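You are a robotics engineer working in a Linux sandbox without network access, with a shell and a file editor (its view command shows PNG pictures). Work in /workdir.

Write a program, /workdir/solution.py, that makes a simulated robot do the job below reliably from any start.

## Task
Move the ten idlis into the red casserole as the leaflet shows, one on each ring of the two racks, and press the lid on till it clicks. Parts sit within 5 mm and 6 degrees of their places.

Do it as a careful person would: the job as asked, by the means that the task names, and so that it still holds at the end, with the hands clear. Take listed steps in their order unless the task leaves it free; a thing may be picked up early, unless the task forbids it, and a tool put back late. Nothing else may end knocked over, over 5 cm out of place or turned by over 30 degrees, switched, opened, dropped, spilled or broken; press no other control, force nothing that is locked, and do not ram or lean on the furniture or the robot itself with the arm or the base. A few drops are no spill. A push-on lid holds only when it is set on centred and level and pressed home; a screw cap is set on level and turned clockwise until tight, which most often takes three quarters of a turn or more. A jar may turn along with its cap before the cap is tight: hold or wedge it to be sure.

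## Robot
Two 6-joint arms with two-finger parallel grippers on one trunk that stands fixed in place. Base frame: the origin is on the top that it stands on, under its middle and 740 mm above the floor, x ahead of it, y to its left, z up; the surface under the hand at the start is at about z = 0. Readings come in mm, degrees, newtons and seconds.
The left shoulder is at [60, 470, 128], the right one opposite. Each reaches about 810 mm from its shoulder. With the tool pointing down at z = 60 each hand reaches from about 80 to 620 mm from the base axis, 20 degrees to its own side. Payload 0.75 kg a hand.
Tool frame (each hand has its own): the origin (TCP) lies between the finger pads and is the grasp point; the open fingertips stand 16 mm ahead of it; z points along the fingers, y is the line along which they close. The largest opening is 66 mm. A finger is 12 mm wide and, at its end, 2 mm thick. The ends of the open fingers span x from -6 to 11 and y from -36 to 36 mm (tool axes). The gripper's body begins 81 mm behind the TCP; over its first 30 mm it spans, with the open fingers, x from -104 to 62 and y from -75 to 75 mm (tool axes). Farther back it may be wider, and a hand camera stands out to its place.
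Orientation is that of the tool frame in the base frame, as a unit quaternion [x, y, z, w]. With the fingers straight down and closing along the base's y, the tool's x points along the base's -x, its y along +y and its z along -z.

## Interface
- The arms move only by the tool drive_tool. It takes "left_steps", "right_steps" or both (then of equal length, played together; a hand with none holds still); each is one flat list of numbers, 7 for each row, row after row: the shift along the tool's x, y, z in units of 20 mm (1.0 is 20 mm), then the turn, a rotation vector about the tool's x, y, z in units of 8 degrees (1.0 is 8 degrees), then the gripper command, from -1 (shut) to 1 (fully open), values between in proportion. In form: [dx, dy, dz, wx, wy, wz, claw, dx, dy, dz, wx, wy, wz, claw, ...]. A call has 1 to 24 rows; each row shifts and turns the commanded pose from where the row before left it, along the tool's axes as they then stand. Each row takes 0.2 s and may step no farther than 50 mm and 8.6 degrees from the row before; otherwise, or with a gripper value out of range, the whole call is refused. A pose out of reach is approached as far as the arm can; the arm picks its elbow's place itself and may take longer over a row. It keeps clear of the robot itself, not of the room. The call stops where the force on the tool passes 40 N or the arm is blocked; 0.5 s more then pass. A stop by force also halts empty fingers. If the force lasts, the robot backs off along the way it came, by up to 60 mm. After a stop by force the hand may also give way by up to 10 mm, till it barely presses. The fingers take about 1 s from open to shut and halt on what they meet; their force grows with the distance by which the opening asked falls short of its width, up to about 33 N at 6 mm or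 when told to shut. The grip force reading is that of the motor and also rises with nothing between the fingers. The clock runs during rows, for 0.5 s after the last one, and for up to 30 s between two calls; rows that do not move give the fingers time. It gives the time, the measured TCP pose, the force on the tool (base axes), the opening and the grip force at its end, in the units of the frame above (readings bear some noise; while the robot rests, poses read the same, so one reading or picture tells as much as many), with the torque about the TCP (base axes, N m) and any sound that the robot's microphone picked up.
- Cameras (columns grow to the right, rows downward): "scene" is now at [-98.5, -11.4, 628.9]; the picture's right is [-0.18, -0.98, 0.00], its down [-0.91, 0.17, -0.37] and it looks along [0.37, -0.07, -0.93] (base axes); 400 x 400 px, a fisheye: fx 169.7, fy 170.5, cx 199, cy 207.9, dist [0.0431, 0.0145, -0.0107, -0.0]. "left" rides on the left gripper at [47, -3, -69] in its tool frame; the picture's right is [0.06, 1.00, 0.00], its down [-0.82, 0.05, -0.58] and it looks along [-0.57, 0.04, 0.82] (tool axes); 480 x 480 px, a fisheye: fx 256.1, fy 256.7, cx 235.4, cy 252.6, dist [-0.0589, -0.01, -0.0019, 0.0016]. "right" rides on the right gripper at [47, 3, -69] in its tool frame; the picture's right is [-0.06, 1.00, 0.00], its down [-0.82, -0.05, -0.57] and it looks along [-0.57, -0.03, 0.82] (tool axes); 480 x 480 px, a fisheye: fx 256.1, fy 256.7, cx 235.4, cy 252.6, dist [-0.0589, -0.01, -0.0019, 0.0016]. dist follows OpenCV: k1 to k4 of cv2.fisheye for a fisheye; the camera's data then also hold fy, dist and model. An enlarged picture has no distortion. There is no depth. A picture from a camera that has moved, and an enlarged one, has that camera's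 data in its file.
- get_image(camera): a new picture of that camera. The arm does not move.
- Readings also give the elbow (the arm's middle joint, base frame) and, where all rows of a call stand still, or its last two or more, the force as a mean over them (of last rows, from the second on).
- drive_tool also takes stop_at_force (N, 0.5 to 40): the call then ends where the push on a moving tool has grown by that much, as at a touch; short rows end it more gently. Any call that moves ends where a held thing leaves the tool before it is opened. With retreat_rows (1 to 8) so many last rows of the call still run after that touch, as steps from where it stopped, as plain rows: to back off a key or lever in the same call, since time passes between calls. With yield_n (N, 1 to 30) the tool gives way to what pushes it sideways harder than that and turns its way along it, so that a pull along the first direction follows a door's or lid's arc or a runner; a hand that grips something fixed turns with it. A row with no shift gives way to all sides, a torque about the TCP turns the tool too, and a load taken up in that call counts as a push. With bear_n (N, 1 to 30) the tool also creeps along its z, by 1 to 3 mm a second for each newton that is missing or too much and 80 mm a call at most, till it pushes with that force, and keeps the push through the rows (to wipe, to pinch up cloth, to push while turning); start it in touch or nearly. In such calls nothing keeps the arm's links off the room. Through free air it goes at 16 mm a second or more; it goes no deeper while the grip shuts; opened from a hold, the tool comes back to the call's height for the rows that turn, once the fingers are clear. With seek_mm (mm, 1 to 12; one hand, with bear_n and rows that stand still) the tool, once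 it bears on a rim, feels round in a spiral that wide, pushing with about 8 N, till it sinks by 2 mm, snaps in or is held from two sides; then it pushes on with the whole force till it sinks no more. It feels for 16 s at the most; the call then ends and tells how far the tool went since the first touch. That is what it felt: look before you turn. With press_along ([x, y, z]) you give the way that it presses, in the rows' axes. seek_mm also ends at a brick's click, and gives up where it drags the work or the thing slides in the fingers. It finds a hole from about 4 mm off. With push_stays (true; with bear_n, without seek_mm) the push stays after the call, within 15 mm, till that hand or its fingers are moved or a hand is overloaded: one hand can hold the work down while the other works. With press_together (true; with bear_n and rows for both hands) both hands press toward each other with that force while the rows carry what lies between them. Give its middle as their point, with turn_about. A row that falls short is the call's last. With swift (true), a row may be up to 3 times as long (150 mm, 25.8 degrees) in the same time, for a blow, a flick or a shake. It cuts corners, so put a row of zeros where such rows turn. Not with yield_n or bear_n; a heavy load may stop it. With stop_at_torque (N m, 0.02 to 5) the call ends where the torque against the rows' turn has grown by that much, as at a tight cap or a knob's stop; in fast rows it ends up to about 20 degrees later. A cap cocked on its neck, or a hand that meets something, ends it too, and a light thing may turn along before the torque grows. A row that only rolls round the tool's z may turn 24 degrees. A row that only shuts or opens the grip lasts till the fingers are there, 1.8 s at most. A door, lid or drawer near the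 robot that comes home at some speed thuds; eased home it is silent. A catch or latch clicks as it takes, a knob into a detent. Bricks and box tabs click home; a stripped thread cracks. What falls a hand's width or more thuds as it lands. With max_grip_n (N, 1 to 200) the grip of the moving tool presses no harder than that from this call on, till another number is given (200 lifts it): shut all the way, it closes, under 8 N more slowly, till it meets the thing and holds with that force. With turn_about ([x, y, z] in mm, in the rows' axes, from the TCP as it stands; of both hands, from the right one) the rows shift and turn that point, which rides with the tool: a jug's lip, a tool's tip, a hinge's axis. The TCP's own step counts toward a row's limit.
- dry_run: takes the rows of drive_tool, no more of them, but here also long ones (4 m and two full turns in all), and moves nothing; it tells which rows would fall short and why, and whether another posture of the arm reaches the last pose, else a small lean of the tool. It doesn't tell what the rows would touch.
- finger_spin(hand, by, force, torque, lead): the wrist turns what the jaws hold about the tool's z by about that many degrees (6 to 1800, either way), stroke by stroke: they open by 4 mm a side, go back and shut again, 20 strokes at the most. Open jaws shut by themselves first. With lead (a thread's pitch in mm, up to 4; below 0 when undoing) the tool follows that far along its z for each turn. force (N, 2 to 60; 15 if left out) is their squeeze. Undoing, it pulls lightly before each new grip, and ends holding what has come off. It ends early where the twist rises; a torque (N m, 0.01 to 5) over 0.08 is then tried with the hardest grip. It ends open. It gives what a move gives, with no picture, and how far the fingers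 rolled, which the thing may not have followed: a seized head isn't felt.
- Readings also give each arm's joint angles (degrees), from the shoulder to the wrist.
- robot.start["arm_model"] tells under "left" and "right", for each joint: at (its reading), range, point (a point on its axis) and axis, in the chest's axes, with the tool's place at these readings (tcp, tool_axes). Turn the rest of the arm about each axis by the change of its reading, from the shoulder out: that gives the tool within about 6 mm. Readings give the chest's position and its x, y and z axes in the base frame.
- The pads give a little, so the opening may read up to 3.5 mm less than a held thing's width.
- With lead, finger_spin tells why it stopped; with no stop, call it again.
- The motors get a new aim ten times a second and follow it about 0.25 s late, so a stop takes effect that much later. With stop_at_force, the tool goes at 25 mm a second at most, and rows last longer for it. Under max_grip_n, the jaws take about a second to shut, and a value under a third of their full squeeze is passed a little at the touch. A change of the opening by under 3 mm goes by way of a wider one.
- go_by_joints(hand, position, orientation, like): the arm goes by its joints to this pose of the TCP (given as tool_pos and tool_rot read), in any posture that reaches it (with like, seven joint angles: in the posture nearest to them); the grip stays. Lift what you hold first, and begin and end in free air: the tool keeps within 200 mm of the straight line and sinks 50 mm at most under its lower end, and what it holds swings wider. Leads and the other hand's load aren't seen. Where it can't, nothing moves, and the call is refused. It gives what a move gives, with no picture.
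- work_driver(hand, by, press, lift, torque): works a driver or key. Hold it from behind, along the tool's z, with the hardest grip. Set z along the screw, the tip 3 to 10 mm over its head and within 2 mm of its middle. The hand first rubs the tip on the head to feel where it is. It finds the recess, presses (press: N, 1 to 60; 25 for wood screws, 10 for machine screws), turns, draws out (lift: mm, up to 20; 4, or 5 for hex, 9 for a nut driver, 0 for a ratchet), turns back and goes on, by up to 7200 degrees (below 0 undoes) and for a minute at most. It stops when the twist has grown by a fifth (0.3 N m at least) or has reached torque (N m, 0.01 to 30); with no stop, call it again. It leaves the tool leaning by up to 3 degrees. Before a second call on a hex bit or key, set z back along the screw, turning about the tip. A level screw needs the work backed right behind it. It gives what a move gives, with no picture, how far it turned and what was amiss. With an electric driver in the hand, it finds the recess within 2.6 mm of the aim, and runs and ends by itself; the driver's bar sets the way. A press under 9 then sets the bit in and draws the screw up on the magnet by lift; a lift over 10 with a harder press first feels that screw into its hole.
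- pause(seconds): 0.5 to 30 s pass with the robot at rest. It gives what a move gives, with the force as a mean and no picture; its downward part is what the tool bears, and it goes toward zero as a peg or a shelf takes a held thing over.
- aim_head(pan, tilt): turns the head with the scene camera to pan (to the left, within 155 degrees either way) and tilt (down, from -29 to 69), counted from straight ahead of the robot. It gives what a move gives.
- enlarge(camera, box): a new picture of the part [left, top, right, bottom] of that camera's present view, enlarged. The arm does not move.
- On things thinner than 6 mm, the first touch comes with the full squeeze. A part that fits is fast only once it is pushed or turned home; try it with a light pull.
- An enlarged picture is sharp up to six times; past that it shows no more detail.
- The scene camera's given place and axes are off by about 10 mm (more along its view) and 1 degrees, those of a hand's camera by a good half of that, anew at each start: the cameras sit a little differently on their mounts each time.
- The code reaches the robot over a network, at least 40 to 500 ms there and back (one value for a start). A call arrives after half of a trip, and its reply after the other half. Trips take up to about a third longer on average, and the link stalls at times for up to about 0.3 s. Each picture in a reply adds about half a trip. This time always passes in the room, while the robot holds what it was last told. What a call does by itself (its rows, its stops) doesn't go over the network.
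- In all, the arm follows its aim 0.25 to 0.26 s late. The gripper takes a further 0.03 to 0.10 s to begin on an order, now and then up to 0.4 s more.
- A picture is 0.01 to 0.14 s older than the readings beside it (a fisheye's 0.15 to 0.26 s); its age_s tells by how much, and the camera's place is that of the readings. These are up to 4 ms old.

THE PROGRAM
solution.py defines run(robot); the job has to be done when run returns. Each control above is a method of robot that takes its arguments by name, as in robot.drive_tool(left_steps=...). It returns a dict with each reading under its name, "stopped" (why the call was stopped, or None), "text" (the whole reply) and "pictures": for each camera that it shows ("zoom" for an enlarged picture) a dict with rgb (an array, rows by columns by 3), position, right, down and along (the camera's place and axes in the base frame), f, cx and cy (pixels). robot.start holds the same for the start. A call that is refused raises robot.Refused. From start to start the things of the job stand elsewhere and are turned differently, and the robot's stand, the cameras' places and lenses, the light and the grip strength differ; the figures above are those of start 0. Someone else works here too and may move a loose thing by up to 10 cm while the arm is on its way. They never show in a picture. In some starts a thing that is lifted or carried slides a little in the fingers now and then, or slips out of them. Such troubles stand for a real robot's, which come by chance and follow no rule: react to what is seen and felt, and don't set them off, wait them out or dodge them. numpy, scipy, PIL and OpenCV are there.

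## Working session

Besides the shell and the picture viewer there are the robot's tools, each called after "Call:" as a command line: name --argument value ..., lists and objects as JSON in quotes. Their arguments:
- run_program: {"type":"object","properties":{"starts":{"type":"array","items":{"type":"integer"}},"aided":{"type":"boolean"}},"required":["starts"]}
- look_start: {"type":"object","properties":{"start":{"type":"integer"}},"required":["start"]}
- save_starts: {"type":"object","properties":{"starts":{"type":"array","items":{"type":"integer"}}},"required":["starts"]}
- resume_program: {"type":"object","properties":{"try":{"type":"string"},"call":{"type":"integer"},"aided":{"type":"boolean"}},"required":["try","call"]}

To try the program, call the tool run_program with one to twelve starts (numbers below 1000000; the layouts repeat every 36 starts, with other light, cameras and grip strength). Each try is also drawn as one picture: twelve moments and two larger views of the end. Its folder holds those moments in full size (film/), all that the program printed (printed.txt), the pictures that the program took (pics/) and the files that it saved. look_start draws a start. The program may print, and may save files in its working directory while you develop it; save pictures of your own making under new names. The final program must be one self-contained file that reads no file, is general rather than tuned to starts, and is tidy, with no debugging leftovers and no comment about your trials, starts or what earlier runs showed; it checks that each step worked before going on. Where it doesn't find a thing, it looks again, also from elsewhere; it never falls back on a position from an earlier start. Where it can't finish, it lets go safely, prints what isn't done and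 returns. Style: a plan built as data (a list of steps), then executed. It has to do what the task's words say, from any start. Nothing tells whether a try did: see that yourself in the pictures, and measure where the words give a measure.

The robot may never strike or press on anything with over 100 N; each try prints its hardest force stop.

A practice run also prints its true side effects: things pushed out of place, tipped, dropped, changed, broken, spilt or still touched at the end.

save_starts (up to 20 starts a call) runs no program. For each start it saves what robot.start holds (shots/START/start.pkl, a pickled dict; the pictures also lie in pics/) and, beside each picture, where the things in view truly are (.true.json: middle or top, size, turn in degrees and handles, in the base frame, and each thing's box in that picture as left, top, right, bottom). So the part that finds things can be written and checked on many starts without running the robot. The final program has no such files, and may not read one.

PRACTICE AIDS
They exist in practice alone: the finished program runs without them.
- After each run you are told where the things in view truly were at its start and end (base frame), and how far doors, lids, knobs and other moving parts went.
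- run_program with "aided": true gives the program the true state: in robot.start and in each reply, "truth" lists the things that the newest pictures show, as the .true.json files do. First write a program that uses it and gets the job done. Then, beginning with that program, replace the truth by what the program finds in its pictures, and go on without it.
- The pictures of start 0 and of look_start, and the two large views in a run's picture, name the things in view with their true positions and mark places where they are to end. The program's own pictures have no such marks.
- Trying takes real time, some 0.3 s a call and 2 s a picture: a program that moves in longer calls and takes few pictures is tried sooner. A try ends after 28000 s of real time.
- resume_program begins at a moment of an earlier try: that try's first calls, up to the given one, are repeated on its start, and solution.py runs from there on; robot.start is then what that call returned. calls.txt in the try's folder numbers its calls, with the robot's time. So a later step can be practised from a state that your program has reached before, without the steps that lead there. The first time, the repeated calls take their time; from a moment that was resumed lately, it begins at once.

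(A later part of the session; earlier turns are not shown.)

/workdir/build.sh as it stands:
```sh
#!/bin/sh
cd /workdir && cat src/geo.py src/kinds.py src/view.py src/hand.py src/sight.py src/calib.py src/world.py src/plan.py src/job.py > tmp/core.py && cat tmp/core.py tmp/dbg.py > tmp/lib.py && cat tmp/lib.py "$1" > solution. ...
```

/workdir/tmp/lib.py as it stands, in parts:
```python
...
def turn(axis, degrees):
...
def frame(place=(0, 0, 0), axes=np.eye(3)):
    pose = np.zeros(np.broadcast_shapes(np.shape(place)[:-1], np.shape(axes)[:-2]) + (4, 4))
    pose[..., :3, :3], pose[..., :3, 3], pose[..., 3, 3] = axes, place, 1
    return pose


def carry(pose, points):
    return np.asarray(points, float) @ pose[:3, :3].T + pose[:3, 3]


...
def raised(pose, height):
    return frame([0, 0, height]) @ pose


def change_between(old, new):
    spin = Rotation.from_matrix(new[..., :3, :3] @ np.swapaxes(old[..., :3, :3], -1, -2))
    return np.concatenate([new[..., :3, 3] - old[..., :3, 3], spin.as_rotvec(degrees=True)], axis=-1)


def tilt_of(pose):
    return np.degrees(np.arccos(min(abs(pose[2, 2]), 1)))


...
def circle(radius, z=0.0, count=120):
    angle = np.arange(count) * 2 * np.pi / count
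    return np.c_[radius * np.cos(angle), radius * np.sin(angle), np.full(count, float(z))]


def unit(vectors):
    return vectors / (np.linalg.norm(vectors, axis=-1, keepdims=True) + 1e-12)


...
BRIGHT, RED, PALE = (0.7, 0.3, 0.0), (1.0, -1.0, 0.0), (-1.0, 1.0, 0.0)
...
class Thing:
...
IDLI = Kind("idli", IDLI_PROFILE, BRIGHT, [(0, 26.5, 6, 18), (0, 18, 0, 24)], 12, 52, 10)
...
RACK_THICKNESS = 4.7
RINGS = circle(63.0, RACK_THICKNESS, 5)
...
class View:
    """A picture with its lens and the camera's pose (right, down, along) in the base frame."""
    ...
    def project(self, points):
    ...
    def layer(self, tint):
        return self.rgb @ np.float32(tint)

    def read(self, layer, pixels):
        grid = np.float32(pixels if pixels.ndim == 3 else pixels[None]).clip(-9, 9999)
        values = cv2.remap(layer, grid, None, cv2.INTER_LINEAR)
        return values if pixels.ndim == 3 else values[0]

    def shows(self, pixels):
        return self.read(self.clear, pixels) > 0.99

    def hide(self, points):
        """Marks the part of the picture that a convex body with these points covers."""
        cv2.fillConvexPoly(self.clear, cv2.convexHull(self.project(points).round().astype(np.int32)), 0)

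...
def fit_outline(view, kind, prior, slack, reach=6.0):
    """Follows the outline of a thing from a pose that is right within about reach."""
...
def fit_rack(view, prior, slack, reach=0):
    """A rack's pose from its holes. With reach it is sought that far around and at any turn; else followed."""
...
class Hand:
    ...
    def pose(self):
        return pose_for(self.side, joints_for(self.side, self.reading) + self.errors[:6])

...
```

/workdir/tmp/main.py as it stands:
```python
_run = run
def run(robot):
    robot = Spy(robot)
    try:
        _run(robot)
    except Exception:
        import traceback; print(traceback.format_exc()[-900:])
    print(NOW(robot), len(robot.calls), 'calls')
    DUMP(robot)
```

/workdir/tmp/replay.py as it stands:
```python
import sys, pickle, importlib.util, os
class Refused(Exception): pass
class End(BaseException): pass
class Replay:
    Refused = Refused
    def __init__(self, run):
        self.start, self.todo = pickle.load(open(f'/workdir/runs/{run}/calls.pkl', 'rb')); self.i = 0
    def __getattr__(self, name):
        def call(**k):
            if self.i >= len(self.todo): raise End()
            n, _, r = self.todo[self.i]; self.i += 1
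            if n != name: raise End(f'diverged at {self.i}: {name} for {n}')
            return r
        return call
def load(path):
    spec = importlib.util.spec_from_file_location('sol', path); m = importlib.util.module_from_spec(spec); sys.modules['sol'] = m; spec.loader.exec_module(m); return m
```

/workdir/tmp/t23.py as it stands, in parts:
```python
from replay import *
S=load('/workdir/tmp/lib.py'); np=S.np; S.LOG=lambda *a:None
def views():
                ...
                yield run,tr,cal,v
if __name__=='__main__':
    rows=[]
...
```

Call:
run_program --starts '[53,65,66,68,69,70,71,39,37,41,43,45]' --aided true

```text
start 53: the program ran to its end; ended at 561 s after 300 calls; force stops 0; side effects: none; picture: runs/024_start53/film.png
truly, at the start (base frame, mm): red casserole middle [350.0, -50.0, 45.0], turned -90.0 degrees; small rack middle [139.0, -299.0, 16.0], turned -172.0 degrees; small idli middle [186.0, 57.0, 12.0], turned 91.0 degrees; small idli middle [289.0, 395.0, 12.0], turned 83.0 degrees; small idli middle [195.0, 317.0, 12.0], turned -18.0 degrees; small idli middle [144.0, -131.0, 12.0], turned 76.0 degrees; small idli middle [86.0, 106.0, 12.0], turned 4.0 degrees; large rack middle [426.0, -307.0, 16.0], turned -93.0 degrees; small idli middle [394.0, 491.0, 12.0], turned 2.0 degrees; small idli middle [693.0, 445.0, 12.0], turned -91.0 degrees; small idli middle [715.0, 241.0, 12.0], turned 21.0 degrees; small idli middle [468.0, 156.0, 12.0], turned 21.0 degrees; small idli middle [524.0, 277.0, 17.0], turned 153.0 degrees; red lid middle [433.0, -606.0, 27.0], turned 149.0 degrees; muslin-lined steamer plate middle [315.0, 205.0, 17.0], turned -90.0 degrees; muslin-lined steamer plate middle [505.0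, 335.0, 17.0], turned -90.0 degrees
truly, at the end (base frame, mm): red casserole middle [350.0, -50.0, 45.0], turned -90.0 degrees; small rack middle [350.0, -49.0, 26.0], turned 132.0 degrees; small idli middle [294.0, -17.0, 27.0], turned -137.0 degrees; small idli middle [292.0, -16.0, 50.0], turned -83.0 degrees; small idli middle [371.0, -120.0, 27.0], turned -101.0 degrees; small idli middle [303.0, -93.0, 27.0], turned -141.0 degrees; small idli middle [362.0, 13.0, 27.0], turned -57.0 degrees; large rack middle [426.0, -307.0, 16.0], turned -93.0 degrees; small idli middle [394.0, 491.0, 12.0], turned 2.0 degrees; small idli middle [693.0, 445.0, 12.0], turned -91.0 degrees; small idli middle [715.0, 241.0, 12.0], turned 21.0 degrees; small idli middle [405.0, -61.0, 27.0], turned -62.0 degrees; small idli middle [524.0, 277.0, 17.0], turned 153.0 degrees; red lid middle [433.0, -606.0, 27.0], turned 149.0 degrees; leaflet middle [657.0, -23.0, 133.0], turned -90.0 degrees; muslin-lined steamer plate middle [315.0, 205.0, 17.0], turned -90.0 degrees
the right hand finds no clear way
5

start 65: the program ran to its end; ended at 466 s after 243 calls; force stops 0; side effects: none; picture: runs/024_start65/film.png
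truly, at the start (base frame, mm): red casserole middle [374.0, -150.0, 45.0], turned -92.0 degrees; small rack middle [281.0, -418.0, 16.0], turned -86.0 degrees; small idli middle [375.0, 105.0, 17.0], turned -90.0 degrees; small idli middle [117.0, -116.0, 12.0], turned 39.0 degrees; small idli middle [354.0, 247.0, 12.0], turned -95.0 degrees; small idli middle [444.0, 26.0, 12.0], turned 14.0 degrees; small idli middle [138.0, 116.0, 12.0], turned 96.0 degrees; large rack middle [609.0, -539.0, 16.0], turned 15.0 degrees; small idli middle [643.0, 130.0, 12.0], turned -54.0 degrees; small idli middle [394.0, 350.0, 12.0], turned 29.0 degrees; small idli middle [703.0, 234.0, 12.0], turned 73.0 degrees; small idli middle [483.0, 108.0, 12.0], turned 104.0 degrees; small idli middle [556.0, 398.0, 12.0], turned 7.0 degrees; red lid middle [287.0, -724.0, 27.0], turned -105.0 degrees; muslin-lined steamer plate middle [505.0, 235.0, 17.0], turned -90.0 degrees; muslin-lined steamer plate middle [315.0, 105.0, 17.0], turned -90.0 degrees
truly, at the end (base frame, mm): red casserole middle [374.0, -150.0, 45.0], turned -92.0 degrees; small rack middle [373.0, -147.0, 26.0], turned -18.0 degrees; small idli middle [418.0, -152.0, 27.0], turned 39.0 degrees; small idli middle [322.0, -110.0, 27.0], turned 98.0 degrees; small idli middle [334.0, -156.0, 31.0], turned -160.0 degrees; small idli middle [440.0, -110.0, 31.0], turned 84.0 degrees; small idli middle [393.0, -86.0, 27.0], turned 84.0 degrees; large rack middle [609.0, -539.0, 16.0], turned 15.0 degrees; small idli middle [643.0, 130.0, 12.0], turned -54.0 degrees; small idli middle [394.0, 350.0, 12.0], turned 29.0 degrees; small idli middle [703.0, 234.0, 12.0], turned 73.0 degrees; small idli middle [483.0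, 108.0, 12.0], turned 104.0 degrees; small idli middle [556.0, 398.0, 12.0], turned 7.0 degrees; red lid middle [287.0, -724.0, 27.0], turned -105.0 degrees; leaflet middle [650.0, -161.0, 133.0], turned -83.0 degrees; muslin-lined steamer plate middle [315.0, 105.0, 17.0], turned -90.0 degrees
5

start 66: the program ran to its end; ended at 428 s after 231 calls; force stops 0; side effects: none; picture: runs/024_start66/film.png
truly, at the start (base frame, mm): red casserole middle [376.0, -151.0, 45.0], turned -89.0 degrees; small rack middle [236.0, -437.0, 16.0], turned -172.0 degrees; small idli middle [199.0, -118.0, 12.0], turned 119.0 degrees; small idli middle [98.0, 176.0, 12.0], turned 6.0 degrees; small idli middle [70.0, -92.0, 12.0], turned 173.0 degrees; small idli middle [284.0, 285.0, 12.0], turned -106.0 degrees; small idli middle [104.0, 3.0, 12.0], turned -58.0 degrees; large rack middle [580.0, -551.0, 16.0], turned -4.0 degrees; small idli middle [565.0, 98.0, 12.0], turned 167.0 degrees; small idli middle [408.0, 400.0, 12.0], turned -92.0 degrees; small idli middle [707.0, 258.0, 12.0], turned 55.0 degrees; small idli middle [364.0, 312.0, 12.0], turned -92.0 degrees; small idli middle [458.0, 37.0, 12.0], turned -165.0 degrees; red lid middle [264.0, -745.0, 27.0], turned -79.0 degrees; muslin-lined steamer plate middle [315.0, 105.0, 17.0], turned -90.0 degrees; muslin-lined steamer plate middle [505.0, 235.0, 17.0], turned -90.0 degrees
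truly, at the end (base frame, mm): red casserole middle [376.0, -151.0, 45.0], turned -89.0 degrees; small rack middle [377.0, -152.0, 26.0], turned -165.0 degrees; small idli middle [323.0, -186.0, 27.0], turned -48.0 degrees; small idli middle [388.0, -187.0, 27.0], turned 81.0 degrees; small idli middle [438.0, -156.0, 27.0], turned 174.0 degrees; small idli middle [284.0, 285.0, 12.0], turned -106.0 degrees; small idli middle [328.0, -112.0, 27.0], turned -153.0 degrees; large rack middle [580.0, -551.0, 16.0], turned -4.0 degrees; small idli middle [565.0, 98.0, 12.0], turned 167.0 degrees; small idli middle [408.0, 400.0, 12.0], turned -92.0 degrees; small idli middle [707.0, 258.0, 12.0], turned 55.0 degrees; small idli middle [364.0, 312.0, 12.0], turned -92.0 degrees; small idli middle [391.0, -113.0, 27.0], turned -130.0 degrees; red lid middle [264.0, -745.0, 27.0], turned -79.0 degrees; leaflet middle [618.0, -180.0, 133.0], turned -88.0 degrees; muslin-lined steamer plate middle [315.0, 105.0, 17.0], turned -90.0 degrees
5

start 68: the program ran to its end; ended at 395 s after 197 calls; force stops 0; side effects: none; picture: runs/024_start68/film.png
truly, at the start (base frame, mm): red casserole middle [375.0, -139.0, 45.0], turned -90.0 degrees; small rack middle [340.0, -435.0, 16.0], turned -88.0 degrees; small idli middle [674.0, 144.0, 12.0], turned 152.0 degrees; small idli middle [133.0, -75.0, 12.0], turned 164.0 degrees; small idli middle [300.0, 254.0, 12.0], turned -104.0 degrees; small idli middle [170.0, 12.0, 12.0], turned -84.0 degrees; small idli middle [334.0, 47.0, 17.0], turned 178.0 degrees; large rack middle [603.0, -602.0, 16.0], turned -22.0 degrees; small idli middle [652.0, 295.0, 12.0], turned -145.0 degrees; small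 idli middle [533.0, 369.0, 12.0], turned -81.0 degrees; small idli middle [369.0, 352.0, 12.0], turned 142.0 degrees; small idli middle [456.0, 199.0, 17.0], turned 86.0 degrees; small idli middle [490.0, 68.0, 12.0], turned -12.0 degrees; red lid middle [233.0, -687.0, 27.0], turned -84.0 degrees; muslin-lined steamer plate middle [315.0, 105.0, 17.0], turned -90.0 degrees; leaflet middle [644.0, -149.0, 133.0], turned -89.0 degrees
truly, at the end (base frame, mm): red casserole middle [375.0, -139.0, 45.0], turned -90.0 degrees; small rack middle [340.0, -435.0, 16.0], turned -88.0 degrees; small idli middle [674.0, 144.0, 12.0], turned 152.0 degrees; small idli middle [321.0, -102.0, 63.0], turned -131.0 degrees; small idli middle [254.0, 323.0, 12.0], turned -105.0 degrees; small idli middle [406.0, -197.0, 63.0], turned -89.0 degrees; small idli middle [445.0, -155.0, 63.0], turned 176.0 degrees; large rack middle [374.0, -140.0, 62.0], turned 55.0 degrees; small idli middle [652.0, 295.0, 12.0], turned -145.0 degrees; small idli middle [533.0, 369.0, 12.0], turned -81.0 degrees; small idli middle [369.0, 352.0, 12.0], turned 142.0 degrees; small idli middle [456.0, 199.0, 17.0], turned 86.0 degrees; small idli middle [356.0, -198.0, 66.0], turned -104.0 degrees; red lid middle [233.0, -687.0, 27.0], turned -84.0 degrees; leaflet middle [644.0, -149.0, 133.0], turned -89.0 degrees; muslin-lined steamer plate middle [315.0, 105.0, 17.0], turned -90.0 degrees
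the idli is not where it was
5

start 69: the program ran to its end; ended at 415 s after 222 calls; force stops 0; side effects: none; picture: runs/024_start69/film.png
truly, at the start (base frame, mm): red casserole middle [350.0, -150.0, 45.0], turned -90.0 degrees; small rack middle [288.0, -389.0, 16.0], turned -1.0 degrees; small idli middle [683.0, 129.0, 12.0], turned -54.0 degrees; small idli middle [153.0, -10.0, 12.0], turned 160.0 degrees; small idli middle [175.0, 206.0, 12.0], turned -99.0 degrees; small idli middle [316.0, 311.0, 12.0], turned 1.0 degrees; small idli middle [469.0, 23.0, 12.0], turned 22.0 degrees; large rack middle [556.0, -537.0, 16.0], turned -76.0 degrees; small idli middle [566.0, 235.0, 17.0], turned -115.0 degrees; small idli middle [494.0, 384.0, 12.0], turned -89.0 degrees; small idli middle [557.0, 105.0, 12.0], turned 172.0 degrees; small idli middle [456.0, 199.0, 17.0], turned 86.0 degrees; small idli middle [717.0, 248.0, 12.0], turned -39.0 degrees; red lid middle [279.0, -668.0, 27.0], turned -92.0 degrees; muslin-lined steamer plate middle [315.0, 105.0, 17.0], turned -90.0 degrees; muslin-lined steamer plate middle [505.0, 235.0, 17.0], turned -90.0 degrees
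truly, at the end (base frame, mm): red casserole middle [350.0, -150.0, 45.0], turned -90.0 degrees; small rack middle [348.0, -150.0, 26.0], turned 54.0 degrees; small idli middle [683.0, 129.0, 12.0], turned -54.0 degrees; small idli middle [297.0, -109.0, 27.0], turned -135.0 degrees; small idli middle [279.0, -179.0, 27.0], turned 106.0 degrees; small idli middle [316.0, 311.0, 12.0], turned 1.0 degrees; small idli middle [389.0, -174.0, 27.0], turned 171.0 degrees; large rack middle [556.0, -537.0, 16.0], turned -76.0 degrees; small idli middle [566.0, 235.0, 17.0], turned -115.0 degrees; small idli middle [494.0, 384.0, 12.0], turned -89.0 degrees; small idli middle [557.0, 105.0, 12.0], turned 172.0 degrees; small idli middle [320.0, -161.0, 42.0], turned 52.0 degrees; small idli middle [717.0, 248.0, 12.0], turned -39.0 degrees; red lid middle [279.0, -668.0, 27.0], turned -92.0 degrees; leaflet middle [663.0, -166.0, 133.0], turned -89.0 degrees; muslin-lined steamer plate middle [315.0, 105.0, 17.0], turned -90.0 degrees
5

start 70: the program ran to its end; ended at 531 s after 278 calls; force stops 0; side effects: none; picture: runs/024_start70/film.png
truly, at the start (base frame, mm): red casserole middle [350.0, -150.0, 45.0], turned -90.0 degrees; small rack middle [321.0, -415.0, 16.0], turned -91.0 degrees; small idli middle [141.0, -93.0, 12.0], turned -171.0 degrees; small idli middle [475.0, 33.0, 12.0], turned 2.0 degrees; small idli middle [132.0, 214.0, 12.0], turned 40.0 degrees; small idli middle [157.0, -16.0, 12.0], turned 167.0 degrees; small idli middle [278.0, 305.0, 12.0], turned 30.0 degrees; large rack middle [601.0, -562.0, 16.0], turned -156.0 degrees; small idli middle [717.0, 249.0, 12.0], turned 154.0 degrees; small idli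 middle [541.0, 383.0, 12.0], turned 7.0 degrees; small idli middle [664.0, 149.0, 12.0], turned 91.0 degrees; small idli middle [456.0, 199.0, 17.0], turned 86.0 degrees; small idli middle [524.0, 177.0, 17.0], turned 153.0 degrees; red lid middle [189.0, -682.0, 27.0], turned -175.0 degrees; muslin-lined steamer plate middle [315.0, 105.0, 17.0], turned -90.0 degrees; muslin-lined steamer plate middle [505.0, 235.0, 17.0], turned -90.0 degrees
truly, at the end (base frame, mm): red casserole middle [350.0, -150.0, 45.0], turned -90.0 degrees; small rack middle [321.0, -415.0, 16.0], turned -91.0 degrees; small idli middle [300.0, -188.0, 63.0], turned 159.0 degrees; small idli middle [298.0, -151.0, 81.0], turned -76.0 degrees; small idli middle [369.0, -90.0, 63.0], turned -92.0 degrees; small idli middle [297.0, -114.0, 63.0], turned -134.0 degrees; small idli middle [338.0, -86.0, 77.0], turned -46.0 degrees; large rack middle [350.0, -151.0, 62.0], turned -90.0 degrees; small idli middle [717.0, 249.0, 12.0], turned 154.0 degrees; small idli middle [541.0, 383.0, 12.0], turned 7.0 degrees; small idli middle [664.0, 149.0, 12.0], turned 91.0 degrees; small idli middle [434.0, -142.0, 63.0], turned -23.0 degrees; small idli middle [524.0, 177.0, 17.0], turned 153.0 degrees; red lid middle [189.0, -682.0, 27.0], turned -175.0 degrees; leaflet middle [660.0, -125.0, 133.0], turned -90.0 degrees; muslin-lined steamer plate middle [315.0, 105.0, 17.0], turned -90.0 degrees
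5

start 71: the program ran to its end; ended at 565 s after 283 calls; force stops 0; side effects: none; picture: runs/024_start71/film.png
truly, at the start (base frame, mm): red casserole middle [357.0, -100.0, 45.0], turned -90.0 degrees; small rack middle [330.0, -342.0, 16.0], turned -90.0 degrees; small idli middle [278.0, 298.0, 12.0], turned 7.0 degrees; small idli middle [334.0, 212.0, 17.0], turned -23.0 degrees; small idli middle [177.0, -10.0, 12.0], turned -37.0 degrees; small idli middle [106.0, 122.0, 12.0], turned -134.0 degrees; small idli middle [411.0, 82.0, 14.0], turned 14.0 degrees; large rack middle [592.0, -556.0, 16.0], turned 16.0 degrees; small idli middle [475.0, 447.0, 12.0], turned 155.0 degrees; small idli middle [688.0, 209.0, 12.0], turned 0.0 degrees; small idli middle [456.0, 320.0, 17.0], turned 19.0 degrees; small idli middle [649.0, 405.0, 12.0], turned 41.0 degrees; small idli middle [524.0, 227.0, 17.0], turned 153.0 degrees; red lid middle [246.0, -594.0, 27.0], turned -92.0 degrees; muslin-lined steamer plate middle [315.0, 155.0, 17.0], turned -90.0 degrees; muslin-lined steamer plate middle [505.0, 285.0, 17.0], turned -90.0 degrees
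truly, at the end (base frame, mm): red casserole middle [357.0, -100.0, 45.0], turned -90.0 degrees; small rack middle [357.0, -101.0, 26.0], turned -89.0 degrees; small idli middle [271.0, -128.0, 77.0], turned -96.0 degrees; small idli middle [300.0, -144.0, 50.0], turned -93.0 degrees; small idli middle [305.0, -66.0, 27.0], turned 65.0 degrees; small idli middle [376.0, -42.0, 27.0], turned -153.0 degrees; small idli middle [307.0, -140.0, 27.0], turned 38.0 degrees; large rack middle [592.0, -556.0, 16.0], turned 16.0 degrees; small idli middle [475.0, 447.0, 12.0], turned 155.0 degrees; small idli middle [688.0, 209.0, 12.0], turned 0.0 degrees; small idli middle [456.0, 320.0, 17.0], turned 19.0 degrees; small idli middle [649.0, 405.0, 12.0], turned 41.0 degrees; small idli middle [386.0, -143.0, 27.0], turned 73.0 degrees; red lid middle [246.0, -594.0, 27.0], turned -92.0 degrees; leaflet middle [630.0, -62.0, 133.0], turned -94.0 degrees; muslin-lined steamer plate middle [314.0, 156.0, 17.0], turned -90.0 degrees
5

start 39: the program ran to its end; ended at 536 s after 306 calls; force stops 0; side effects: none; picture: runs/024_start39/film.png
truly, at the start (base frame, mm): red casserole middle [317.0, -154.0, 45.0], turned -88.0 degrees; small rack middle [249.0, -410.0, 16.0], turned -98.0 degrees; small idli middle [427.0, 22.0, 12.0], turned -179.0 degrees; small idli middle [503.0, -105.0, 12.0], turned -55.0 degrees; small idli middle [110.0, 181.0, 12.0], turned -10.0 degrees; small idli middle [143.0, -72.0, 12.0], turned -91.0 degrees; small idli middle [334.0, 47.0, 17.0], turned 178.0 degrees; large rack middle [562.0, -500.0, 16.0], turned -92.0 degrees; small idli middle [621.0, 145.0, 12.0], turned -130.0 degrees; small idli middle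 [624.0, 338.0, 12.0], turned 137.0 degrees; small idli middle [281.0, 259.0, 12.0], turned 44.0 degrees; small idli middle [353.0, 379.0, 12.0], turned 43.0 degrees; small idli middle [505.0, 71.0, 12.0], turned 6.0 degrees; red lid middle [316.0, -692.0, 27.0], turned -87.0 degrees; muslin-lined steamer plate middle [315.0, 105.0, 17.0], turned -90.0 degrees; muslin-lined steamer plate middle [505.0, 235.0, 17.0], turned -90.0 degrees
truly, at the end (base frame, mm): red casserole middle [317.0, -154.0, 45.0], turned -88.0 degrees; small rack middle [318.0, -154.0, 26.0], turned -83.0 degrees; small idli middle [381.0, -145.0, 27.0], turned 145.0 degrees; small idli middle [394.0, -137.0, 50.0], turned -57.0 degrees; small idli middle [271.0, -199.0, 27.0], turned 45.0 degrees; small idli middle [264.0, -123.0, 27.0], turned 43.0 degrees; small idli middle [330.0, -91.0, 27.0], turned -157.0 degrees; large rack middle [562.0, -500.0, 16.0], turned -92.0 degrees; small idli middle [621.0, 145.0, 12.0], turned -130.0 degrees; small idli middle [624.0, 338.0, 12.0], turned 137.0 degrees; small idli middle [323.0, -222.0, 27.0], turned -46.0 degrees; small idli middle [353.0, 379.0, 12.0], turned 43.0 degrees; small idli middle [365.0, -191.0, 30.0], turned -158.0 degrees; red lid middle [316.0, -692.0, 27.0], turned -87.0 degrees; muslin-lined steamer plate middle [315.0, 105.0, 17.0], turned -90.0 degrees; leaflet middle [659.0, -132.0, 133.0], turned -89.0 degrees
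the idli is not where it was
5

start 37: the program ran to its end; ended at 665 s after 322 calls; force stops 0; side effects: none; picture: runs/024_start37/film.png
truly, at the start (base frame, mm): red casserole middle [399.0, -145.0, 45.0], turned -86.0 degrees; small rack middle [291.0, -401.0, 16.0], turned -86.0 degrees; small idli middle [376.0, 105.0, 17.0], turned -90.0 degrees; small idli middle [529.0, 384.0, 12.0], turned -98.0 degrees; small idli middle [144.0, 11.0, 12.0], turned -156.0 degrees; small idli middle [161.0, 219.0, 12.0], turned 171.0 degrees; small idli middle [334.0, 47.0, 17.0], turned 178.0 degrees; large rack middle [551.0, -527.0, 16.0], turned -93.0 degrees; small idli middle [647.0, 302.0, 12.0], turned 106.0 degrees; small idli middle [406.0, 383.0, 12.0], turned 86.0 degrees; small idli middle [281.0, 310.0, 12.0], turned 122.0 degrees; small idli middle [498.0, 47.0, 12.0], turned 155.0 degrees; small idli middle [699.0, 134.0, 12.0], turned -178.0 degrees; red lid middle [281.0, -677.0, 27.0], turned -103.0 degrees; muslin-lined steamer plate middle [315.0, 105.0, 17.0], turned -90.0 degrees; muslin-lined steamer plate middle [505.0, 235.0, 17.0], turned -90.0 degrees
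truly, at the end (base frame, mm): red casserole middle [399.0, -145.0, 45.0], turned -86.0 degrees; small rack middle [291.0, -401.0, 16.0], turned -86.0 degrees; small idli middle [421.0, -204.0, 63.0], turned -14.0 degrees; small idli middle [529.0, 384.0, 12.0], turned -98.0 degrees; small idli middle [351.0, -104.0, 63.0], turned -109.0 degrees; small idli middle [350.0, -174.0, 63.0], turned -130.0 degrees; small idli middle [423.0, -85.0, 63.0], turned 162.0 degrees; large rack middle [400.0, -143.0, 62.0], turned -19.0 degrees; small idli middle [647.0, 302.0, 12.0], turned 106.0 degrees; small idli middle [322.0, -196.0, 73.0], turned -48.0 degrees; small idli middle [377.0, -60.0, 69.0], turned 29.0 degrees; small idli middle [365.0, -223.0, 66.0], turned 56.0 degrees; small idli middle [699.0, 134.0, 12.0], turned -178.0 degrees; red lid middle [281.0, -677.0, 27.0], turned -103.0 degrees; leaflet middle [659.0, -158.0, 133.0], turned -86.0 degrees; muslin-lined steamer plate middle [315.0, 105.0, 17.0], turned -90.0 degrees
5

start 41: the program ran to its end; ended at 498 s after 271 calls; force stops 0; side effects: none; picture: runs/024_start41/film.png
truly, at the start (base frame, mm): red casserole middle [365.0, -154.0, 45.0], turned -92.0 degrees; small rack middle [335.0, -406.0, 16.0], turned -89.0 degrees; small idli middle [291.0, 265.0, 12.0], turned -42.0 degrees; small idli middle [334.0, 162.0, 17.0], turned -23.0 degrees; small idli middle [266.0, 141.0, 17.0], turned 44.0 degrees; small idli middle [134.0, 68.0, 12.0], turned 59.0 degrees; small idli middle [334.0, 47.0, 17.0], turned 178.0 degrees; large rack middle [593.0, -534.0, 16.0], turned 74.0 degrees; small idli middle [463.0, 20.0, 12.0], turned -172.0 degrees; small idli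 middle [660.0, 145.0, 12.0], turned -158.0 degrees; small idli middle [375.0, 361.0, 12.0], turned -178.0 degrees; small idli middle [697.0, 240.0, 12.0], turned 33.0 degrees; small idli middle [501.0, 107.0, 12.0], turned 83.0 degrees; red lid middle [261.0, -676.0, 27.0], turned -76.0 degrees; muslin-lined steamer plate middle [315.0, 105.0, 17.0], turned -90.0 degrees; muslin-lined steamer plate middle [505.0, 235.0, 17.0], turned -90.0 degrees
truly, at the end (base frame, mm): red casserole middle [365.0, -154.0, 45.0], turned -92.0 degrees; small rack middle [335.0, -406.0, 16.0], turned -89.0 degrees; small idli middle [362.0, -233.0, 78.0], turned 171.0 degrees; small idli middle [329.0, -83.0, 71.0], turned -112.0 degrees; small idli middle [314.0, -194.0, 63.0], turned 49.0 degrees; small idli middle [313.0, -120.0, 63.0], turned 94.0 degrees; small idli middle [384.0, -97.0, 63.0], turned 170.0 degrees; large rack middle [365.0, -156.0, 62.0], turned 126.0 degrees; small idli middle [422.0, -116.0, 69.0], turned 27.0 degrees; small idli middle [660.0, 145.0, 12.0], turned -158.0 degrees; small idli middle [375.0, 361.0, 12.0], turned -178.0 degrees; small idli middle [697.0, 240.0, 12.0], turned 33.0 degrees; small idli middle [501.0, 107.0, 12.0], turned 83.0 degrees; red lid middle [261.0, -676.0, 27.0], turned -76.0 degrees; leaflet middle [662.0, -124.0, 133.0], turned -90.0 degrees; muslin-lined steamer plate middle [315.0, 105.0, 17.0], turned -90.0 degrees
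5

start 43: the program ran to its end; ended at 583 s after 283 calls; force stops 0; side effects: none; picture: runs/024_start43/film.png
truly, at the start (base frame, mm): red casserole middle [403.0, -148.0, 45.0], turned -174.0 degrees; small rack middle [305.0, -416.0, 16.0], turned 9.0 degrees; small idli middle [274.0, 268.0, 12.0], turned -79.0 degrees; small idli middle [334.0, 162.0, 17.0], turned -23.0 degrees; small idli middle [81.0, 60.0, 12.0], turned 90.0 degrees; small idli middle [266.0, 69.0, 17.0], turned 111.0 degrees; small idli middle [157.0, -35.0, 12.0], turned 115.0 degrees; large rack middle [608.0, -525.0, 16.0], turned 91.0 degrees; small idli middle [361.0, 281.0, 12.0], turned 81.0 degrees; small idli middle [683.0, 309.0, 12.0], turned -63.0 degrees; small idli middle [502.0, 62.0, 12.0], turned -18.0 degrees; small idli middle [456.0, 199.0, 17.0], turned 86.0 degrees; small idli middle [644.0, 140.0, 12.0], turned 31.0 degrees; red lid middle [275.0, -678.0, 27.0], turned -85.0 degrees; muslin-lined steamer plate middle [315.0, 105.0, 17.0], turned -90.0 degrees; muslin-lined steamer plate middle [505.0, 235.0, 17.0], turned -90.0 degrees
truly, at the end (base frame, mm): red casserole middle [403.0, -148.0, 45.0], turned -174.0 degrees; small rack middle [403.0, -147.0, 26.0], turned 55.0 degrees; small idli middle [376.0, -95.0, 45.0], turned -176.0 degrees; small idli middle [438.0, -140.0, 27.0], turned -113.0 degrees; small idli middle [351.0, -184.0, 27.0], turned -156.0 degrees; small idli middle [422.0, -86.0, 27.0], turned 115.0 degrees; small idli middle [351.0, -109.0, 27.0], turned -179.0 degrees; large rack middle [608.0, -525.0, 16.0], turned 91.0 degrees; small idli middle [361.0, 281.0, 12.0], turned 81.0 degrees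; small idli middle [683.0, 309.0, 12.0], turned -63.0 degrees; small idli middle [312.0, -168.0, 51.0], turned -96.0 degrees; small idli middle [456.0, 199.0, 17.0], turned 86.0 degrees; small idli middle [644.0, 140.0, 12.0], turned 31.0 degrees; red lid middle [275.0, -678.0, 27.0], turned -85.0 degrees; leaflet middle [669.0, -138.0, 133.0], turned -89.0 degrees; muslin-lined steamer plate middle [315.0, 105.0, 17.0], turned -90.0 degrees
5

start 45: the program ran to its end; ended at 297 s after 173 calls; force stops 0; side effects: none; picture: runs/024_start45/film.png
truly, at the start (base frame, mm): red casserole middle [239.0, -97.0, 45.0], turned 90.0 degrees; small rack middle [307.0, -343.0, 16.0], turned -85.0 degrees; small idli middle [414.0, 3.0, 12.0], turned -163.0 degrees; small idli middle [260.0, 357.0, 12.0], turned 179.0 degrees; small idli middle [157.0, 92.0, 12.0], turned 109.0 degrees; small idli middle [183.0, 257.0, 12.0], turned -28.0 degrees; small idli middle [506.0, -101.0, 12.0], turned -170.0 degrees; large rack middle [602.0, -521.0, 16.0], turned -9.0 degrees; small idli middle [657.0, 371.0, 12.0], turned -6.0 degrees; small idli middle [451.0, 469.0, 12.0], turned 25.0 degrees; small idli middle [372.0, 360.0, 12.0], turned 138.0 degrees; small idli middle [503.0, -7.0, 12.0], turned -33.0 degrees; small idli middle [623.0, 191.0, 12.0], turned -59.0 degrees; red lid middle [238.0, -628.0, 27.0], turned 0.0 degrees; muslin-lined steamer plate middle [505.0, 285.0, 17.0], turned -90.0 degrees; muslin-lined steamer plate middle [315.0, 155.0, 17.0], turned -90.0 degrees
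truly, at the end (base frame, mm): red casserole middle [239.0, -97.0, 45.0], turned 90.0 degrees; small rack middle [240.0, -96.0, 26.0], turned -18.0 degrees; small idli middle [222.0, -22.0, 30.0], turned -159.0 degrees; small idli middle [260.0, 357.0, 12.0], turned 179.0 degrees; small idli middle [188.0, -60.0, 27.0], turned 175.0 degrees; small idli middle [183.0, 257.0, 12.0], turned -28.0 degrees; small idli middle [312.0, -69.0, 33.0], turned -164.0 degrees; large rack middle [602.0, -521.0, 16.0], turned -9.0 degrees; small idli middle [657.0, 371.0, 12.0], turned -6.0 degrees; small idli middle [451.0, 469.0, 12.0], turned 25.0 degrees; small idli middle [372.0, 360.0, 12.0], turned 138.0 degrees; small idli middle [268.0, -71.0, 27.0], turned -147.0 degrees; small idli middle [623.0, 191.0, 12.0], turned -59.0 degrees; red lid middle [238.0, -628.0, 27.0], turned 0.0 degrees; muslin-lined steamer plate middle [315.0, 155.0, 17.0], turned -90.0 degrees; muslin-lined steamer plate middle [505.0, 285.0, 17.0], turned -90.0 degrees
5
```

```bash
cd /workdir && ./build.sh tmp/main.py && cat > tmp/t24.py <<'E'
from replay import *
import glob, time, cv2
S=load('/workdir/tmp/lib.py'); np=S.np; S.LOG=lambda *a:None; S.OFF=lambda *a:''
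from sol import *
def records():
    for f in sorted(glob.glob('/workdir/runs/024_*/strays.pkl')):
        for i,(things,kind,vs) in enumerate(pickle.load(open(f,'rb'))):
            views=[]
            for d in vs:
                v=S.View.__new__(S.View); v.__dict__.update(d); v.rgb=np.float32(d['rgb']); v.clear=np.float32(d['clear']); views.append(v)
            K={k.name:k for k in S.COUNTS}; things=[S.Thing(K[n],p) for n,p in things]
            rack=[t for t in things if t.name==kind][0]
            tr={str(x['centre']):x for v in views for x in v.truth}.values(); R=[x for x in tr if kind in x['name']][0]
            off=S.carry(rack.pose,[0,0,15.5])-R['centre']
            idlis=[(np.array(x['centre'])+off,x['tilt']) for x in views[0].truth if 'idli' in x['name'] and np.hypot(*(np.array(x['centre'])-R['centre'])[:2])<120]
            yield f[-13:-11]+f'.{i}',things,rack,views,idlis
if __name__=='__main__':
    for name,things,rack,views,idlis in records():
        if name[-1] not in '04': continue
        pot=[t for t in things if t.kind is S.CASSEROLE][0]
        print(name,rack.name,[S.change_between(pot.pose,S.fit_outline(v,S.CASSEROLE,pot.pose,S.SEATED).pose)[:3] for v in views],[S.change_between(rack.pose,S.fit_rack(v,rack.pose,S.SEATED).pose)[:3] for v in views])
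E
cd tmp; python t24.py | sed 's/array//g' | head -24;  grep -B12 -m1 -n "" ../runs/024_start53/log.txt >/dev/null; sed -n 5,14p ../runs/024_start53/log.txt | cut -c1-150
```

```text
37.0 large rack [([ 0.3,  0.1, -0.3]), ([ 0.3, -0.5, -0.1]), ([ 1. , -0.3, -0.2])] [([ 0.3, -0. , -0.4]), ([ 0.4, -0.1, -0.2]), ([ 0.5, -0.1, -0.4])]
37.4 large rack [([-0.1,  0.1, -0. ]), ([ 0. , -0.4, -0.1]), ([ 1.1, -0.1, -0.1])] [([-0.8, -0.4, -0.5]), ([-0.3,  0. , -2.4]), ([-0.1,  0.7, -0.4])]
39.0 small rack [([ 0.2,  0.4, -0.6]), ([ 0.2, -0.8, -1.2]), ([ 1.1, -0. , -0.6])] [([-0.1,  0.1,  0. ]), ([-0.2, -0.8, -0.4]), ([ 0.4, -0.3, -0. ])]
39.4 small rack [([ 0.1,  0.1, -0.8]), ([-0.1, -0.8, -0.8]), ([ 0.9, -0. , -0.8])] [([-1.2, -0. , -0.7]), ([-0.6, -1. , -1.6]), ([-0.2, -0.1, -0.5])]
41.0 large rack [([0. , 0. , 0.2]), ([ 0.5, -0.8, -0.6]), ([ 1. , -0.1, -0.3])] [([-0.2, -0.2,  0.4]), ([ 0.5, -0.9, -0.2]), ([ 0.6, -0. ,  0.1])]
41.4 large rack [([ 0.1, -0.3, -0.4]), ([ 0.5, -0.8, -0.2]), ([ 1.8,  0.7, -0.3])] [([-0.2, -0.4, -0.4]), ([ 0.3, -0.8, -0.7]), ([1.1, 0.9, 0.1])]
43.0 small rack [([-0.1, -0. , -0.1]), ([ 0.2, -0.1,  0.1]), ([ 0.3,  0.1, -0.3])] [([-0.4, -0.4, -0. ]), ([-0.2, -0.2,  0.1]), ([-0.3, -0.1, -0.2])]
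43.4 small rack [([ 0.2,  0.1, -0.2]), ([-0.1, -0.1, -0. ]), ([ 0.2,  0. , -0.1])] [([-0.2, -0.5, -0.7]), ([-0.7, -0.3,  0.1]), ([-0.6, -0.1,  0.9])]
45.0 small rack [([-0.3, -0.9,  0. ]), ([-0.2, -2.4, -0.3]), ([ 0.8, -1.6, -0.1])] [([0.3, 0.4, 0.3]), ([ 0.3, -1. ,  0.1]), ([ 1. , -0.4,  0.1])]
45.4 small rack [([-0.3, -0.9, -0.2]), ([-0. , -1.9, -0.2]), ([ 0.9, -1.5, -0.1])] [([-0. ,  0.3, -0.1]), ([ 0.1, -0.5, -0. ]), ([ 0.8, -0.3,  0.1])]
53.0 small rack [([ 1.1, -0.9,  0.1]), ([-0.3, -0.1,  0.1]), ([ 0.3, -0.5,  0.4])] [([ 0.9, -0.9, -0.3]), ([-0.7,  0.1, -0.3]), ([-0.3, -0.5, -0.1])]
53.4 small rack [([-0.3, -0.6,  0.4]), ([-0.5, -0.5,  0.4]), ([-0.1, -0.9,  0.2])] [([-0. , -0.9, -0.5]), ([-0.8, -0.8,  0.4]), ([-0.6, -1.3,  0.7])]
65.0 small rack [([ 0.2,  0.3, -0.7]), ([ 0.4, -1. , -0.9]), ([ 1.4,  0.2, -0.8])] [([-0.2,  0.4, -0.4]), ([-0. , -0.6, -0.6]), ([ 0.7,  0.4, -0.5])]
65.4 small rack [([ 0.3, -0.1, -0.5]), ([ 0.8, -0.7, -0.6]), ([ 1.3,  0.3, -0.6])] [([ 0.2, -0.3,  0. ]), ([ 0.6, -0.8, -0.2]), ([0.8, 0.1, 0. ])]
66.0 small rack [([ 0.6, -0.5, -0.2]), ([-0.2,  0.9, -0.4]), ([-0.5,  0.4, -0.5])] [([-0.3,  0.3, -0.2]), ([-1.3,  1.8, -0.4]), ([-1.7,  1.2, -0.6])]
66.4 small rack [([-0.2, -0.2, -0.2]), ([ 0.4,  1. , -0.4]), ([ 0. ,  0.3, -0.7])] [([ 0.3, -1.4, -0.8]), ([ 0.7,  0.2, -0.6]), ([ 0.1, -0.7, -1. ])]
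68.0 large rack [([-0.3, -0.2, -0.7]), ([-0.2, -0.4, -0.7]), ([-0.1, -0.2, -1. ])] [([ 0.1,  0. , -0.5]), ([ 0.2,  0.3, -0.4]), ([-0.2,  0.2, -0.9])]
68.4 large rack [([ 1.1,  0.1, -0.8]), ([ 0.7, -0.1, -0.8]), ([ 1. , -0.1, -0.9])] [([ 1.3, -0. , -0.4]), ([ 0.9,  0.4, -0.3]), ([ 0.7,  0. , -0.4])]
69.0 small rack [([-0.1, -0.3, -0.1]), ([-0.1, -0.9, -0.2]), ([ 1.8, -1.4, -0.2])] [([-0.2, -0.5, -0.5]), ([-0.1, -0.9, -0.5]), ([ 1.4, -1.7, -0.5])]
69.4 small rack [([ 0.1,  0.1, -0.3]), ([ 0.1, -0.8, -0.3]), ([ 1.5,  0.5, -0.3])] [([ 0.5,  0.5, -0.5]), ([ 0.4, -0.4, -0.3]), ([ 1.6,  0.7, -0.1])]
70.0 large rack [([-0.3,  0. , -0.6]), ([-0.4, -0.2, -0.2]), ([ 0.1, -0.3, -0.3])] [([-0. ,  0.1, -0.6]), ([-0.2, -0.3, -0. ]), ([ 0.2, -0.3, -0.1])]
70.4 large rack [([-0. , -0. ,  0.2]), ([-0.1, -0.2, -0.2]), ([ 0.2, -0.2, -0.2])] [([ 0.2, -0.3, -0.3]), ([-0.1, -0.6,  0. ]), ([ 0.2, -0.3,  0.1])]
71.0 small rack [([0.1, 1. , 0.3]), ([ 0.4, -0.3, -0. ]), ([ 0.5,  0.3, -0.5])] [([0.1, 0.5, 0.5]), ([ 0.3, -0.5,  0.2]), ([ 0. , -0.1, -0.2])]
71.4 small rack [([ 0. ,  0.2, -0.5]), ([ 0.3, -0.3, -0.5]), ([ 0.4,  0.1, -0.1])] [([-0.5,  0. ,  0.2]), ([-0.5, -0.4,  0.3]), ([-0.7,  0.2,  1.4])]
 38 calib left 14 10 0.32 1.18 [-1.2  0.2 -0.5 -0.4 -3.8 -1.2 -1.  -0.3 -0.1]
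 38 calib right 14 11 0.27 0.55 [-0.1  0.1  0.3 -3.9  1.6 -1.7  0.5  0.2 -0.2]
 38 survey {'casserole': 1, 'lid': 1, 'small rack': 1, 'large rack': 1, 'steamer plate': 2, 'idli': 10} 10 0
 40    saw casserole 0.82 0.97 [351.7 -59.8   0.5] off [ 1.8 -9.8  0.1]
 43    rack 148 [0, 1, 2, 3, 4] [ 135.8 -302.2    0.1] 0.34 off [-3.2 -3.2 -0.4]
 44    settle right 52.71 [ 0.9 -0.1  0.7]
 45    follow small rack 0.91 0.99 [0, 1, 2, 3, 4] [ 0.2 -0.2  0.2 -0.   0.1  0. ]
 46    settle right 33.71 [-0.1  0.2  1. ]
 47    final right 26.71 [-0.6  0.4  0.5]
 48 grasp small rack right 15.00 10.21
```

```bash
cd /workdir/tmp && cat > stray.py <<'E'
IDLI_HALVES = np.array([26.8, 26.8, 12.2])
IDLI_LEANS = [turn("z", way) @ turn("x", tilt) for tilt, ways in ((0, [0]), (22, range(0, 360, 45)), (42, range(0, 360, 24)),
              (64, range(0, 360, 20)), (88, range(0, 180, 15))) for way in ways]
BALL = np.vstack([circle(np.cos(angle), np.sin(angle), 16) for angle in np.radians(range(-90, 91, 15))])


def edge_field(view, others):
    """Which way the picture gets darker, with faint edges raised. The other idlis and what is hidden count as nil."""
    grey = cv2.morphologyEx(np.log(view.layer(BRIGHT) + 8), cv2.MORPH_CLOSE, np.ones((CL, CL)))
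    grey = cv2.GaussianBlur(grey, (0, 0), SG)
    slope = np.dstack([cv2.Sobel(grey, cv2.CV_32F, *order) for order in ((1, 0), (0, 1))]) / 8
    for other in others:
        view.hide(carry(other.pose, BALL * (IDLI_HALVES + GROW)))
    return -slope / (np.linalg.norm(slope, axis=2, keepdims=True) + KK) * view.clear[..., None]


def outline_score(view, field, middles, axes):
    """How well the edges agree with the outline of an idli with these axes, at each of the places."""
    shape = axes * IDLI_HALVES
    sight = unit((view.eye - middles) @ np.linalg.inv(shape).T)
    first = unit(np.cross(sight, [0.6, 0.8, 0]))
    rim = circle(1, count=32)[:, :2] @ np.stack([first, np.cross(first, sight)], axis=1)
    pixels = view.project(middles[:, None] + rim @ shape.T)
    along = np.roll(pixels, -1, 1) - np.roll(pixels, 1, 1)
    found = view.read(field, pixels)
    length = np.linalg.norm(along, axis=2)
    return (found[..., 0] * along[..., 1] - found[..., 1] * along[..., 0]).sum(axis=1), (length * view.shows(pixels)).sum(axis=1), length.sum(axis=1)


def seek_idli(views, face, others):
    step, scale = 3.0, np.arange(-126, 127, 3.0)
    x, y = np.meshgrid(scale, scale)
    ground = np.zeros_like(x)
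    for other in others:
        points = carry(np.linalg.inv(face) @ other.pose, BALL * IDLI_HALVES)
        ground = np.fmax(ground, interpolate.griddata(points[points[:, 2] >= points[:, 2].mean()][:, :2], points[points[:, 2] >= points[:, 2].mean()][:, 2], (x, y)))
    views = [copy.deepcopy(view) for view in views]
    fields = [edge_field(view, others) for view in views]
    within = np.hypot(x, y) < 100
    def score(middles, axes):
        total, shown, whole = np.sum([outline_score(view, field, middles, axes) for view, field in zip(views, fields)], axis=0)
        return total / (MIX * shown + (1 - MIX) * whole)
    best = []
    for axes in IDLI_LEANS:
        points = BALL * IDLI_HALVES @ axes.T
        z = np.max([np.roll(ground, (-round(b / step), -round(a / step)), (0, 1)) - c for a, b, c in points if c < 0], axis=0)
        middles = carry(face, np.c_[x[within], y[within], z[within]])
        s = score(middles, axes)
        best.append((s.max(), middles[s.argmax()], axes))
    best.sort(key=lambda b: -b[0])
    return best, score
E
cat > t25.py <<'E'
from t24 import *
from scipy import interpolate
CL,SG,KK,GROW,MIX=1,1.3,0.01,2,0.5
for a in sys.argv[2:]: exec(a)
exec(open('stray.py').read())
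res=[]
for name,things,rack,views,idlis in records():
    if name[-1] not in sys.argv[1]: continue
    face=raised(rack.pose,RACK_THICKNESS); t0=time.time()
    # known: all true idlis that lie flat on the rack near a ring
    flat=[c for c,t in idlis if min(t,180-t)<5 and c[2]-face[2,3]<15 and np.hypot(*(carry(rack.pose,RINGS)-c)[:,:2].T).min()<5]
    strays=[(c,t) for c,t in idlis if not any(c is f for f in flat)]
    others=[Thing(IDLI,frame(c-[0,0,12])) for c in flat]
    for o in others: o.pose=o.pose@frame([0,0,12])
    best,score=seek_idli(views,face,others); s,c,ax=best[0]
    d=min(strays,key=lambda x:np.linalg.norm(x[0]-c)) if strays else None
    print(name,len(flat),len(strays),f'{s:.2f}',(c-face[:3,3]).round(),round(tilt_of(ax)),d and ((c-d[0]).round(1),d[1]),f'{time.time()-t0:.0f}s',flush=True)
E
(python t25.py 01 > o1.txt 2>&1 &); python t25.py 23 | sed 's/array//g'; sed 's/array//g' o1.txt
```

```text
37.2 4 1 0.57 [-36. -74.  28.] 64 (([9.8, 2.5, 7.8]), 41) 7s
37.3 4 2 0.76 [-26.  87.  15.] 22 (([-2.7,  4. , -2.7]), 31) 8s
39.2 4 1 0.64 [77. 17. 37.] 42 (([ 0.7, -0.1,  2.2]), 7) 8s
39.3 4 2 0.68 [  0. -63.  25.] 64 (([-4.6,  4.7, 13. ]), 0) 8s
41.2 3 1 0.63 [54. 39. 26.] 42 (([-2., -1.,  7.]), 144) 11s
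41.3 3 2 0.63 [57. 38. 23.] 42 (([-0.2, -1.9,  5.3]), 144) 8s
43.2 3 1 0.86 [33.  5. 15.] 22 (([-1.9, -1.8,  3.3]), 0) 8s
43.3 3 2 0.83 [36.  4. 15.] 22 (([ 1. , -2.8,  3.3]), 0) 8s
45.2 1 1 0.68 [-18.  72.  20.] 42 (([ 0.3, -2. ,  5.1]), 15) 7s
45.3 1 2 0.71 [27. 23. 20.] 42 (([-2.6, -2. ,  7.8]), 180) 6s
53.2 3 1 0.66 [60.  5. 12.] 0 (([38.6, 76.2,  0.6]), 0) 8s
53.3 3 2 0.88 [ 54. -13.  12.] 0 (([-0.8, -1.3,  0.6]), 0) 6s
65.2 2 1 0.90 [47. -2. 12.] 0 (([ 0.5, -0.3,  0.4]), 180) 7s
65.3 2 2 0.79 [65. 36. 20.] 42 (([-2. , -1.1,  4.3]), 153) 6s
66.2 3 0 0.50 [-72.   1.  27.] 64 None 9s
66.3 3 1 0.83 [ 13. -37.  15.] 22 (([ 2.2, -1.7,  3.3]), 180) 7s
68.2 1 1 0.75 [ 32. -57.  15.] 22 (([ 0. , -0.5,  3.7]), 0) 7s
68.3 1 2 0.90 [ 70. -16.  12.] 0 (([-0.6, -1.3,  0.4]), 0) 7s
69.2 1 1 0.66 [-64. -32.  20.] 42 (([ 4.6, -3.5,  8.5]), 180) 8s
69.3 1 2 0.78 [ 42. -26.  15.] 22 (([ 0.8, -2.4,  3.3]), 180) 8s
70.2 3 1 0.54 [-51.  -2.  32.] 22 (([ 0.7, -2. ,  2.4]), 2) 8s
70.3 3 2 0.60 [-11.  64.  31.] 42 (([ 1.3, -1.4,  4.2]), 37) 8s
71.2 3 1 0.62 [-54. -42.  38.] 22 (([4.1, 1. , 3.1]), 0) 8s
71.3 3 2 0.58 [ 18. -57.  12.] 0 (([ 75.1, -14. , -22.4]), 0) 7s
37.0 0 0 0.54 [-21. -75.  24.] 64 None 8s
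37.1 4 0 0.54 [-30. -73.  24.] 64 None 8s
39.0 0 0 0.48 [ 27. -54.  15.] 22 None 8s
39.1 4 0 0.44 [-71. -10.  23.] 42 None 8s
41.0 0 0 0.50 [-19. -76.  25.] 64 None 7s
41.1 3 0 0.52 [-23. -78.  20.] 42 None 7s
43.0 0 0 0.72 [-49.  35.  12.] 0 None 8s
43.1 3 0 0.67 [60. -0. 12.] 0 None 7s
45.0 0 0 0.72 [ 20. -57.  12.] 0 None 8s
45.1 1 0 0.64 [60. -0. 12.] 0 None 8s
53.0 0 0 0.78 [ 23. -56.  12.] 0 None 7s
53.1 3 0 0.81 [ 23. -55.  12.] 0 None 7s
65.0 0 0 0.63 [ 20. -57.  12.] 0 None 7s
65.1 2 0 0.70 [ 20. -57.  12.] 0 None 7s
66.0 0 0 0.44 [ -6. -66.  13.] 0 None 7s
66.1 2 0 0.49 [-72.   1.  27.] 64 None 8s
68.0 0 0 0.55 [-24. -74.  21.] 42 None 8s
68.1 1 0 0.54 [-24. -74.  21.] 42 None 8s
69.0 0 0 0.60 [ 19. -57.  12.] 0 None 8s
69.1 1 0 0.68 [ 19. -57.  12.] 0 None 7s
70.0 0 0 0.51 [-24. -74.  20.] 42 None 8s
70.1 3 0 0.53 [-33. -71.  25.] 64 None 8s
71.0 0 0 0.51 [-48.  36.  12.] 0 None 7s
71.1 3 0 0.51 [-27.  72.  24.] 64 None 7s
```

```bash
cd /workdir/tmp && cat > t26.py <<'E'
from t24 import *
rows=[]
for name,things,rack,views,idlis in records():
    if name not in ('37.4','39.4','53.4','66.4','70.4','71.4'): continue
    v=views[0]; x,y=v.project(rack.pose[:3,3]).astype(int); crop=v.rgb[max(y-135,0):,x-135:x+135][:270]
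    L=np.log(cv2.GaussianBlur(crop,(0,0),1.2)+4); c=L[...,0]+L[...,1]-2*L[...,2]; c=c-np.median(c[70:200,70:200])
    rows.append(np.vstack([crop[...,::-1],np.dstack([128+c*900]*3)]))
cv2.imwrite('a.png',np.hstack(rows).clip(0,255).astype(np.uint8))
E
python t26.py
```

```text
(no output)
```

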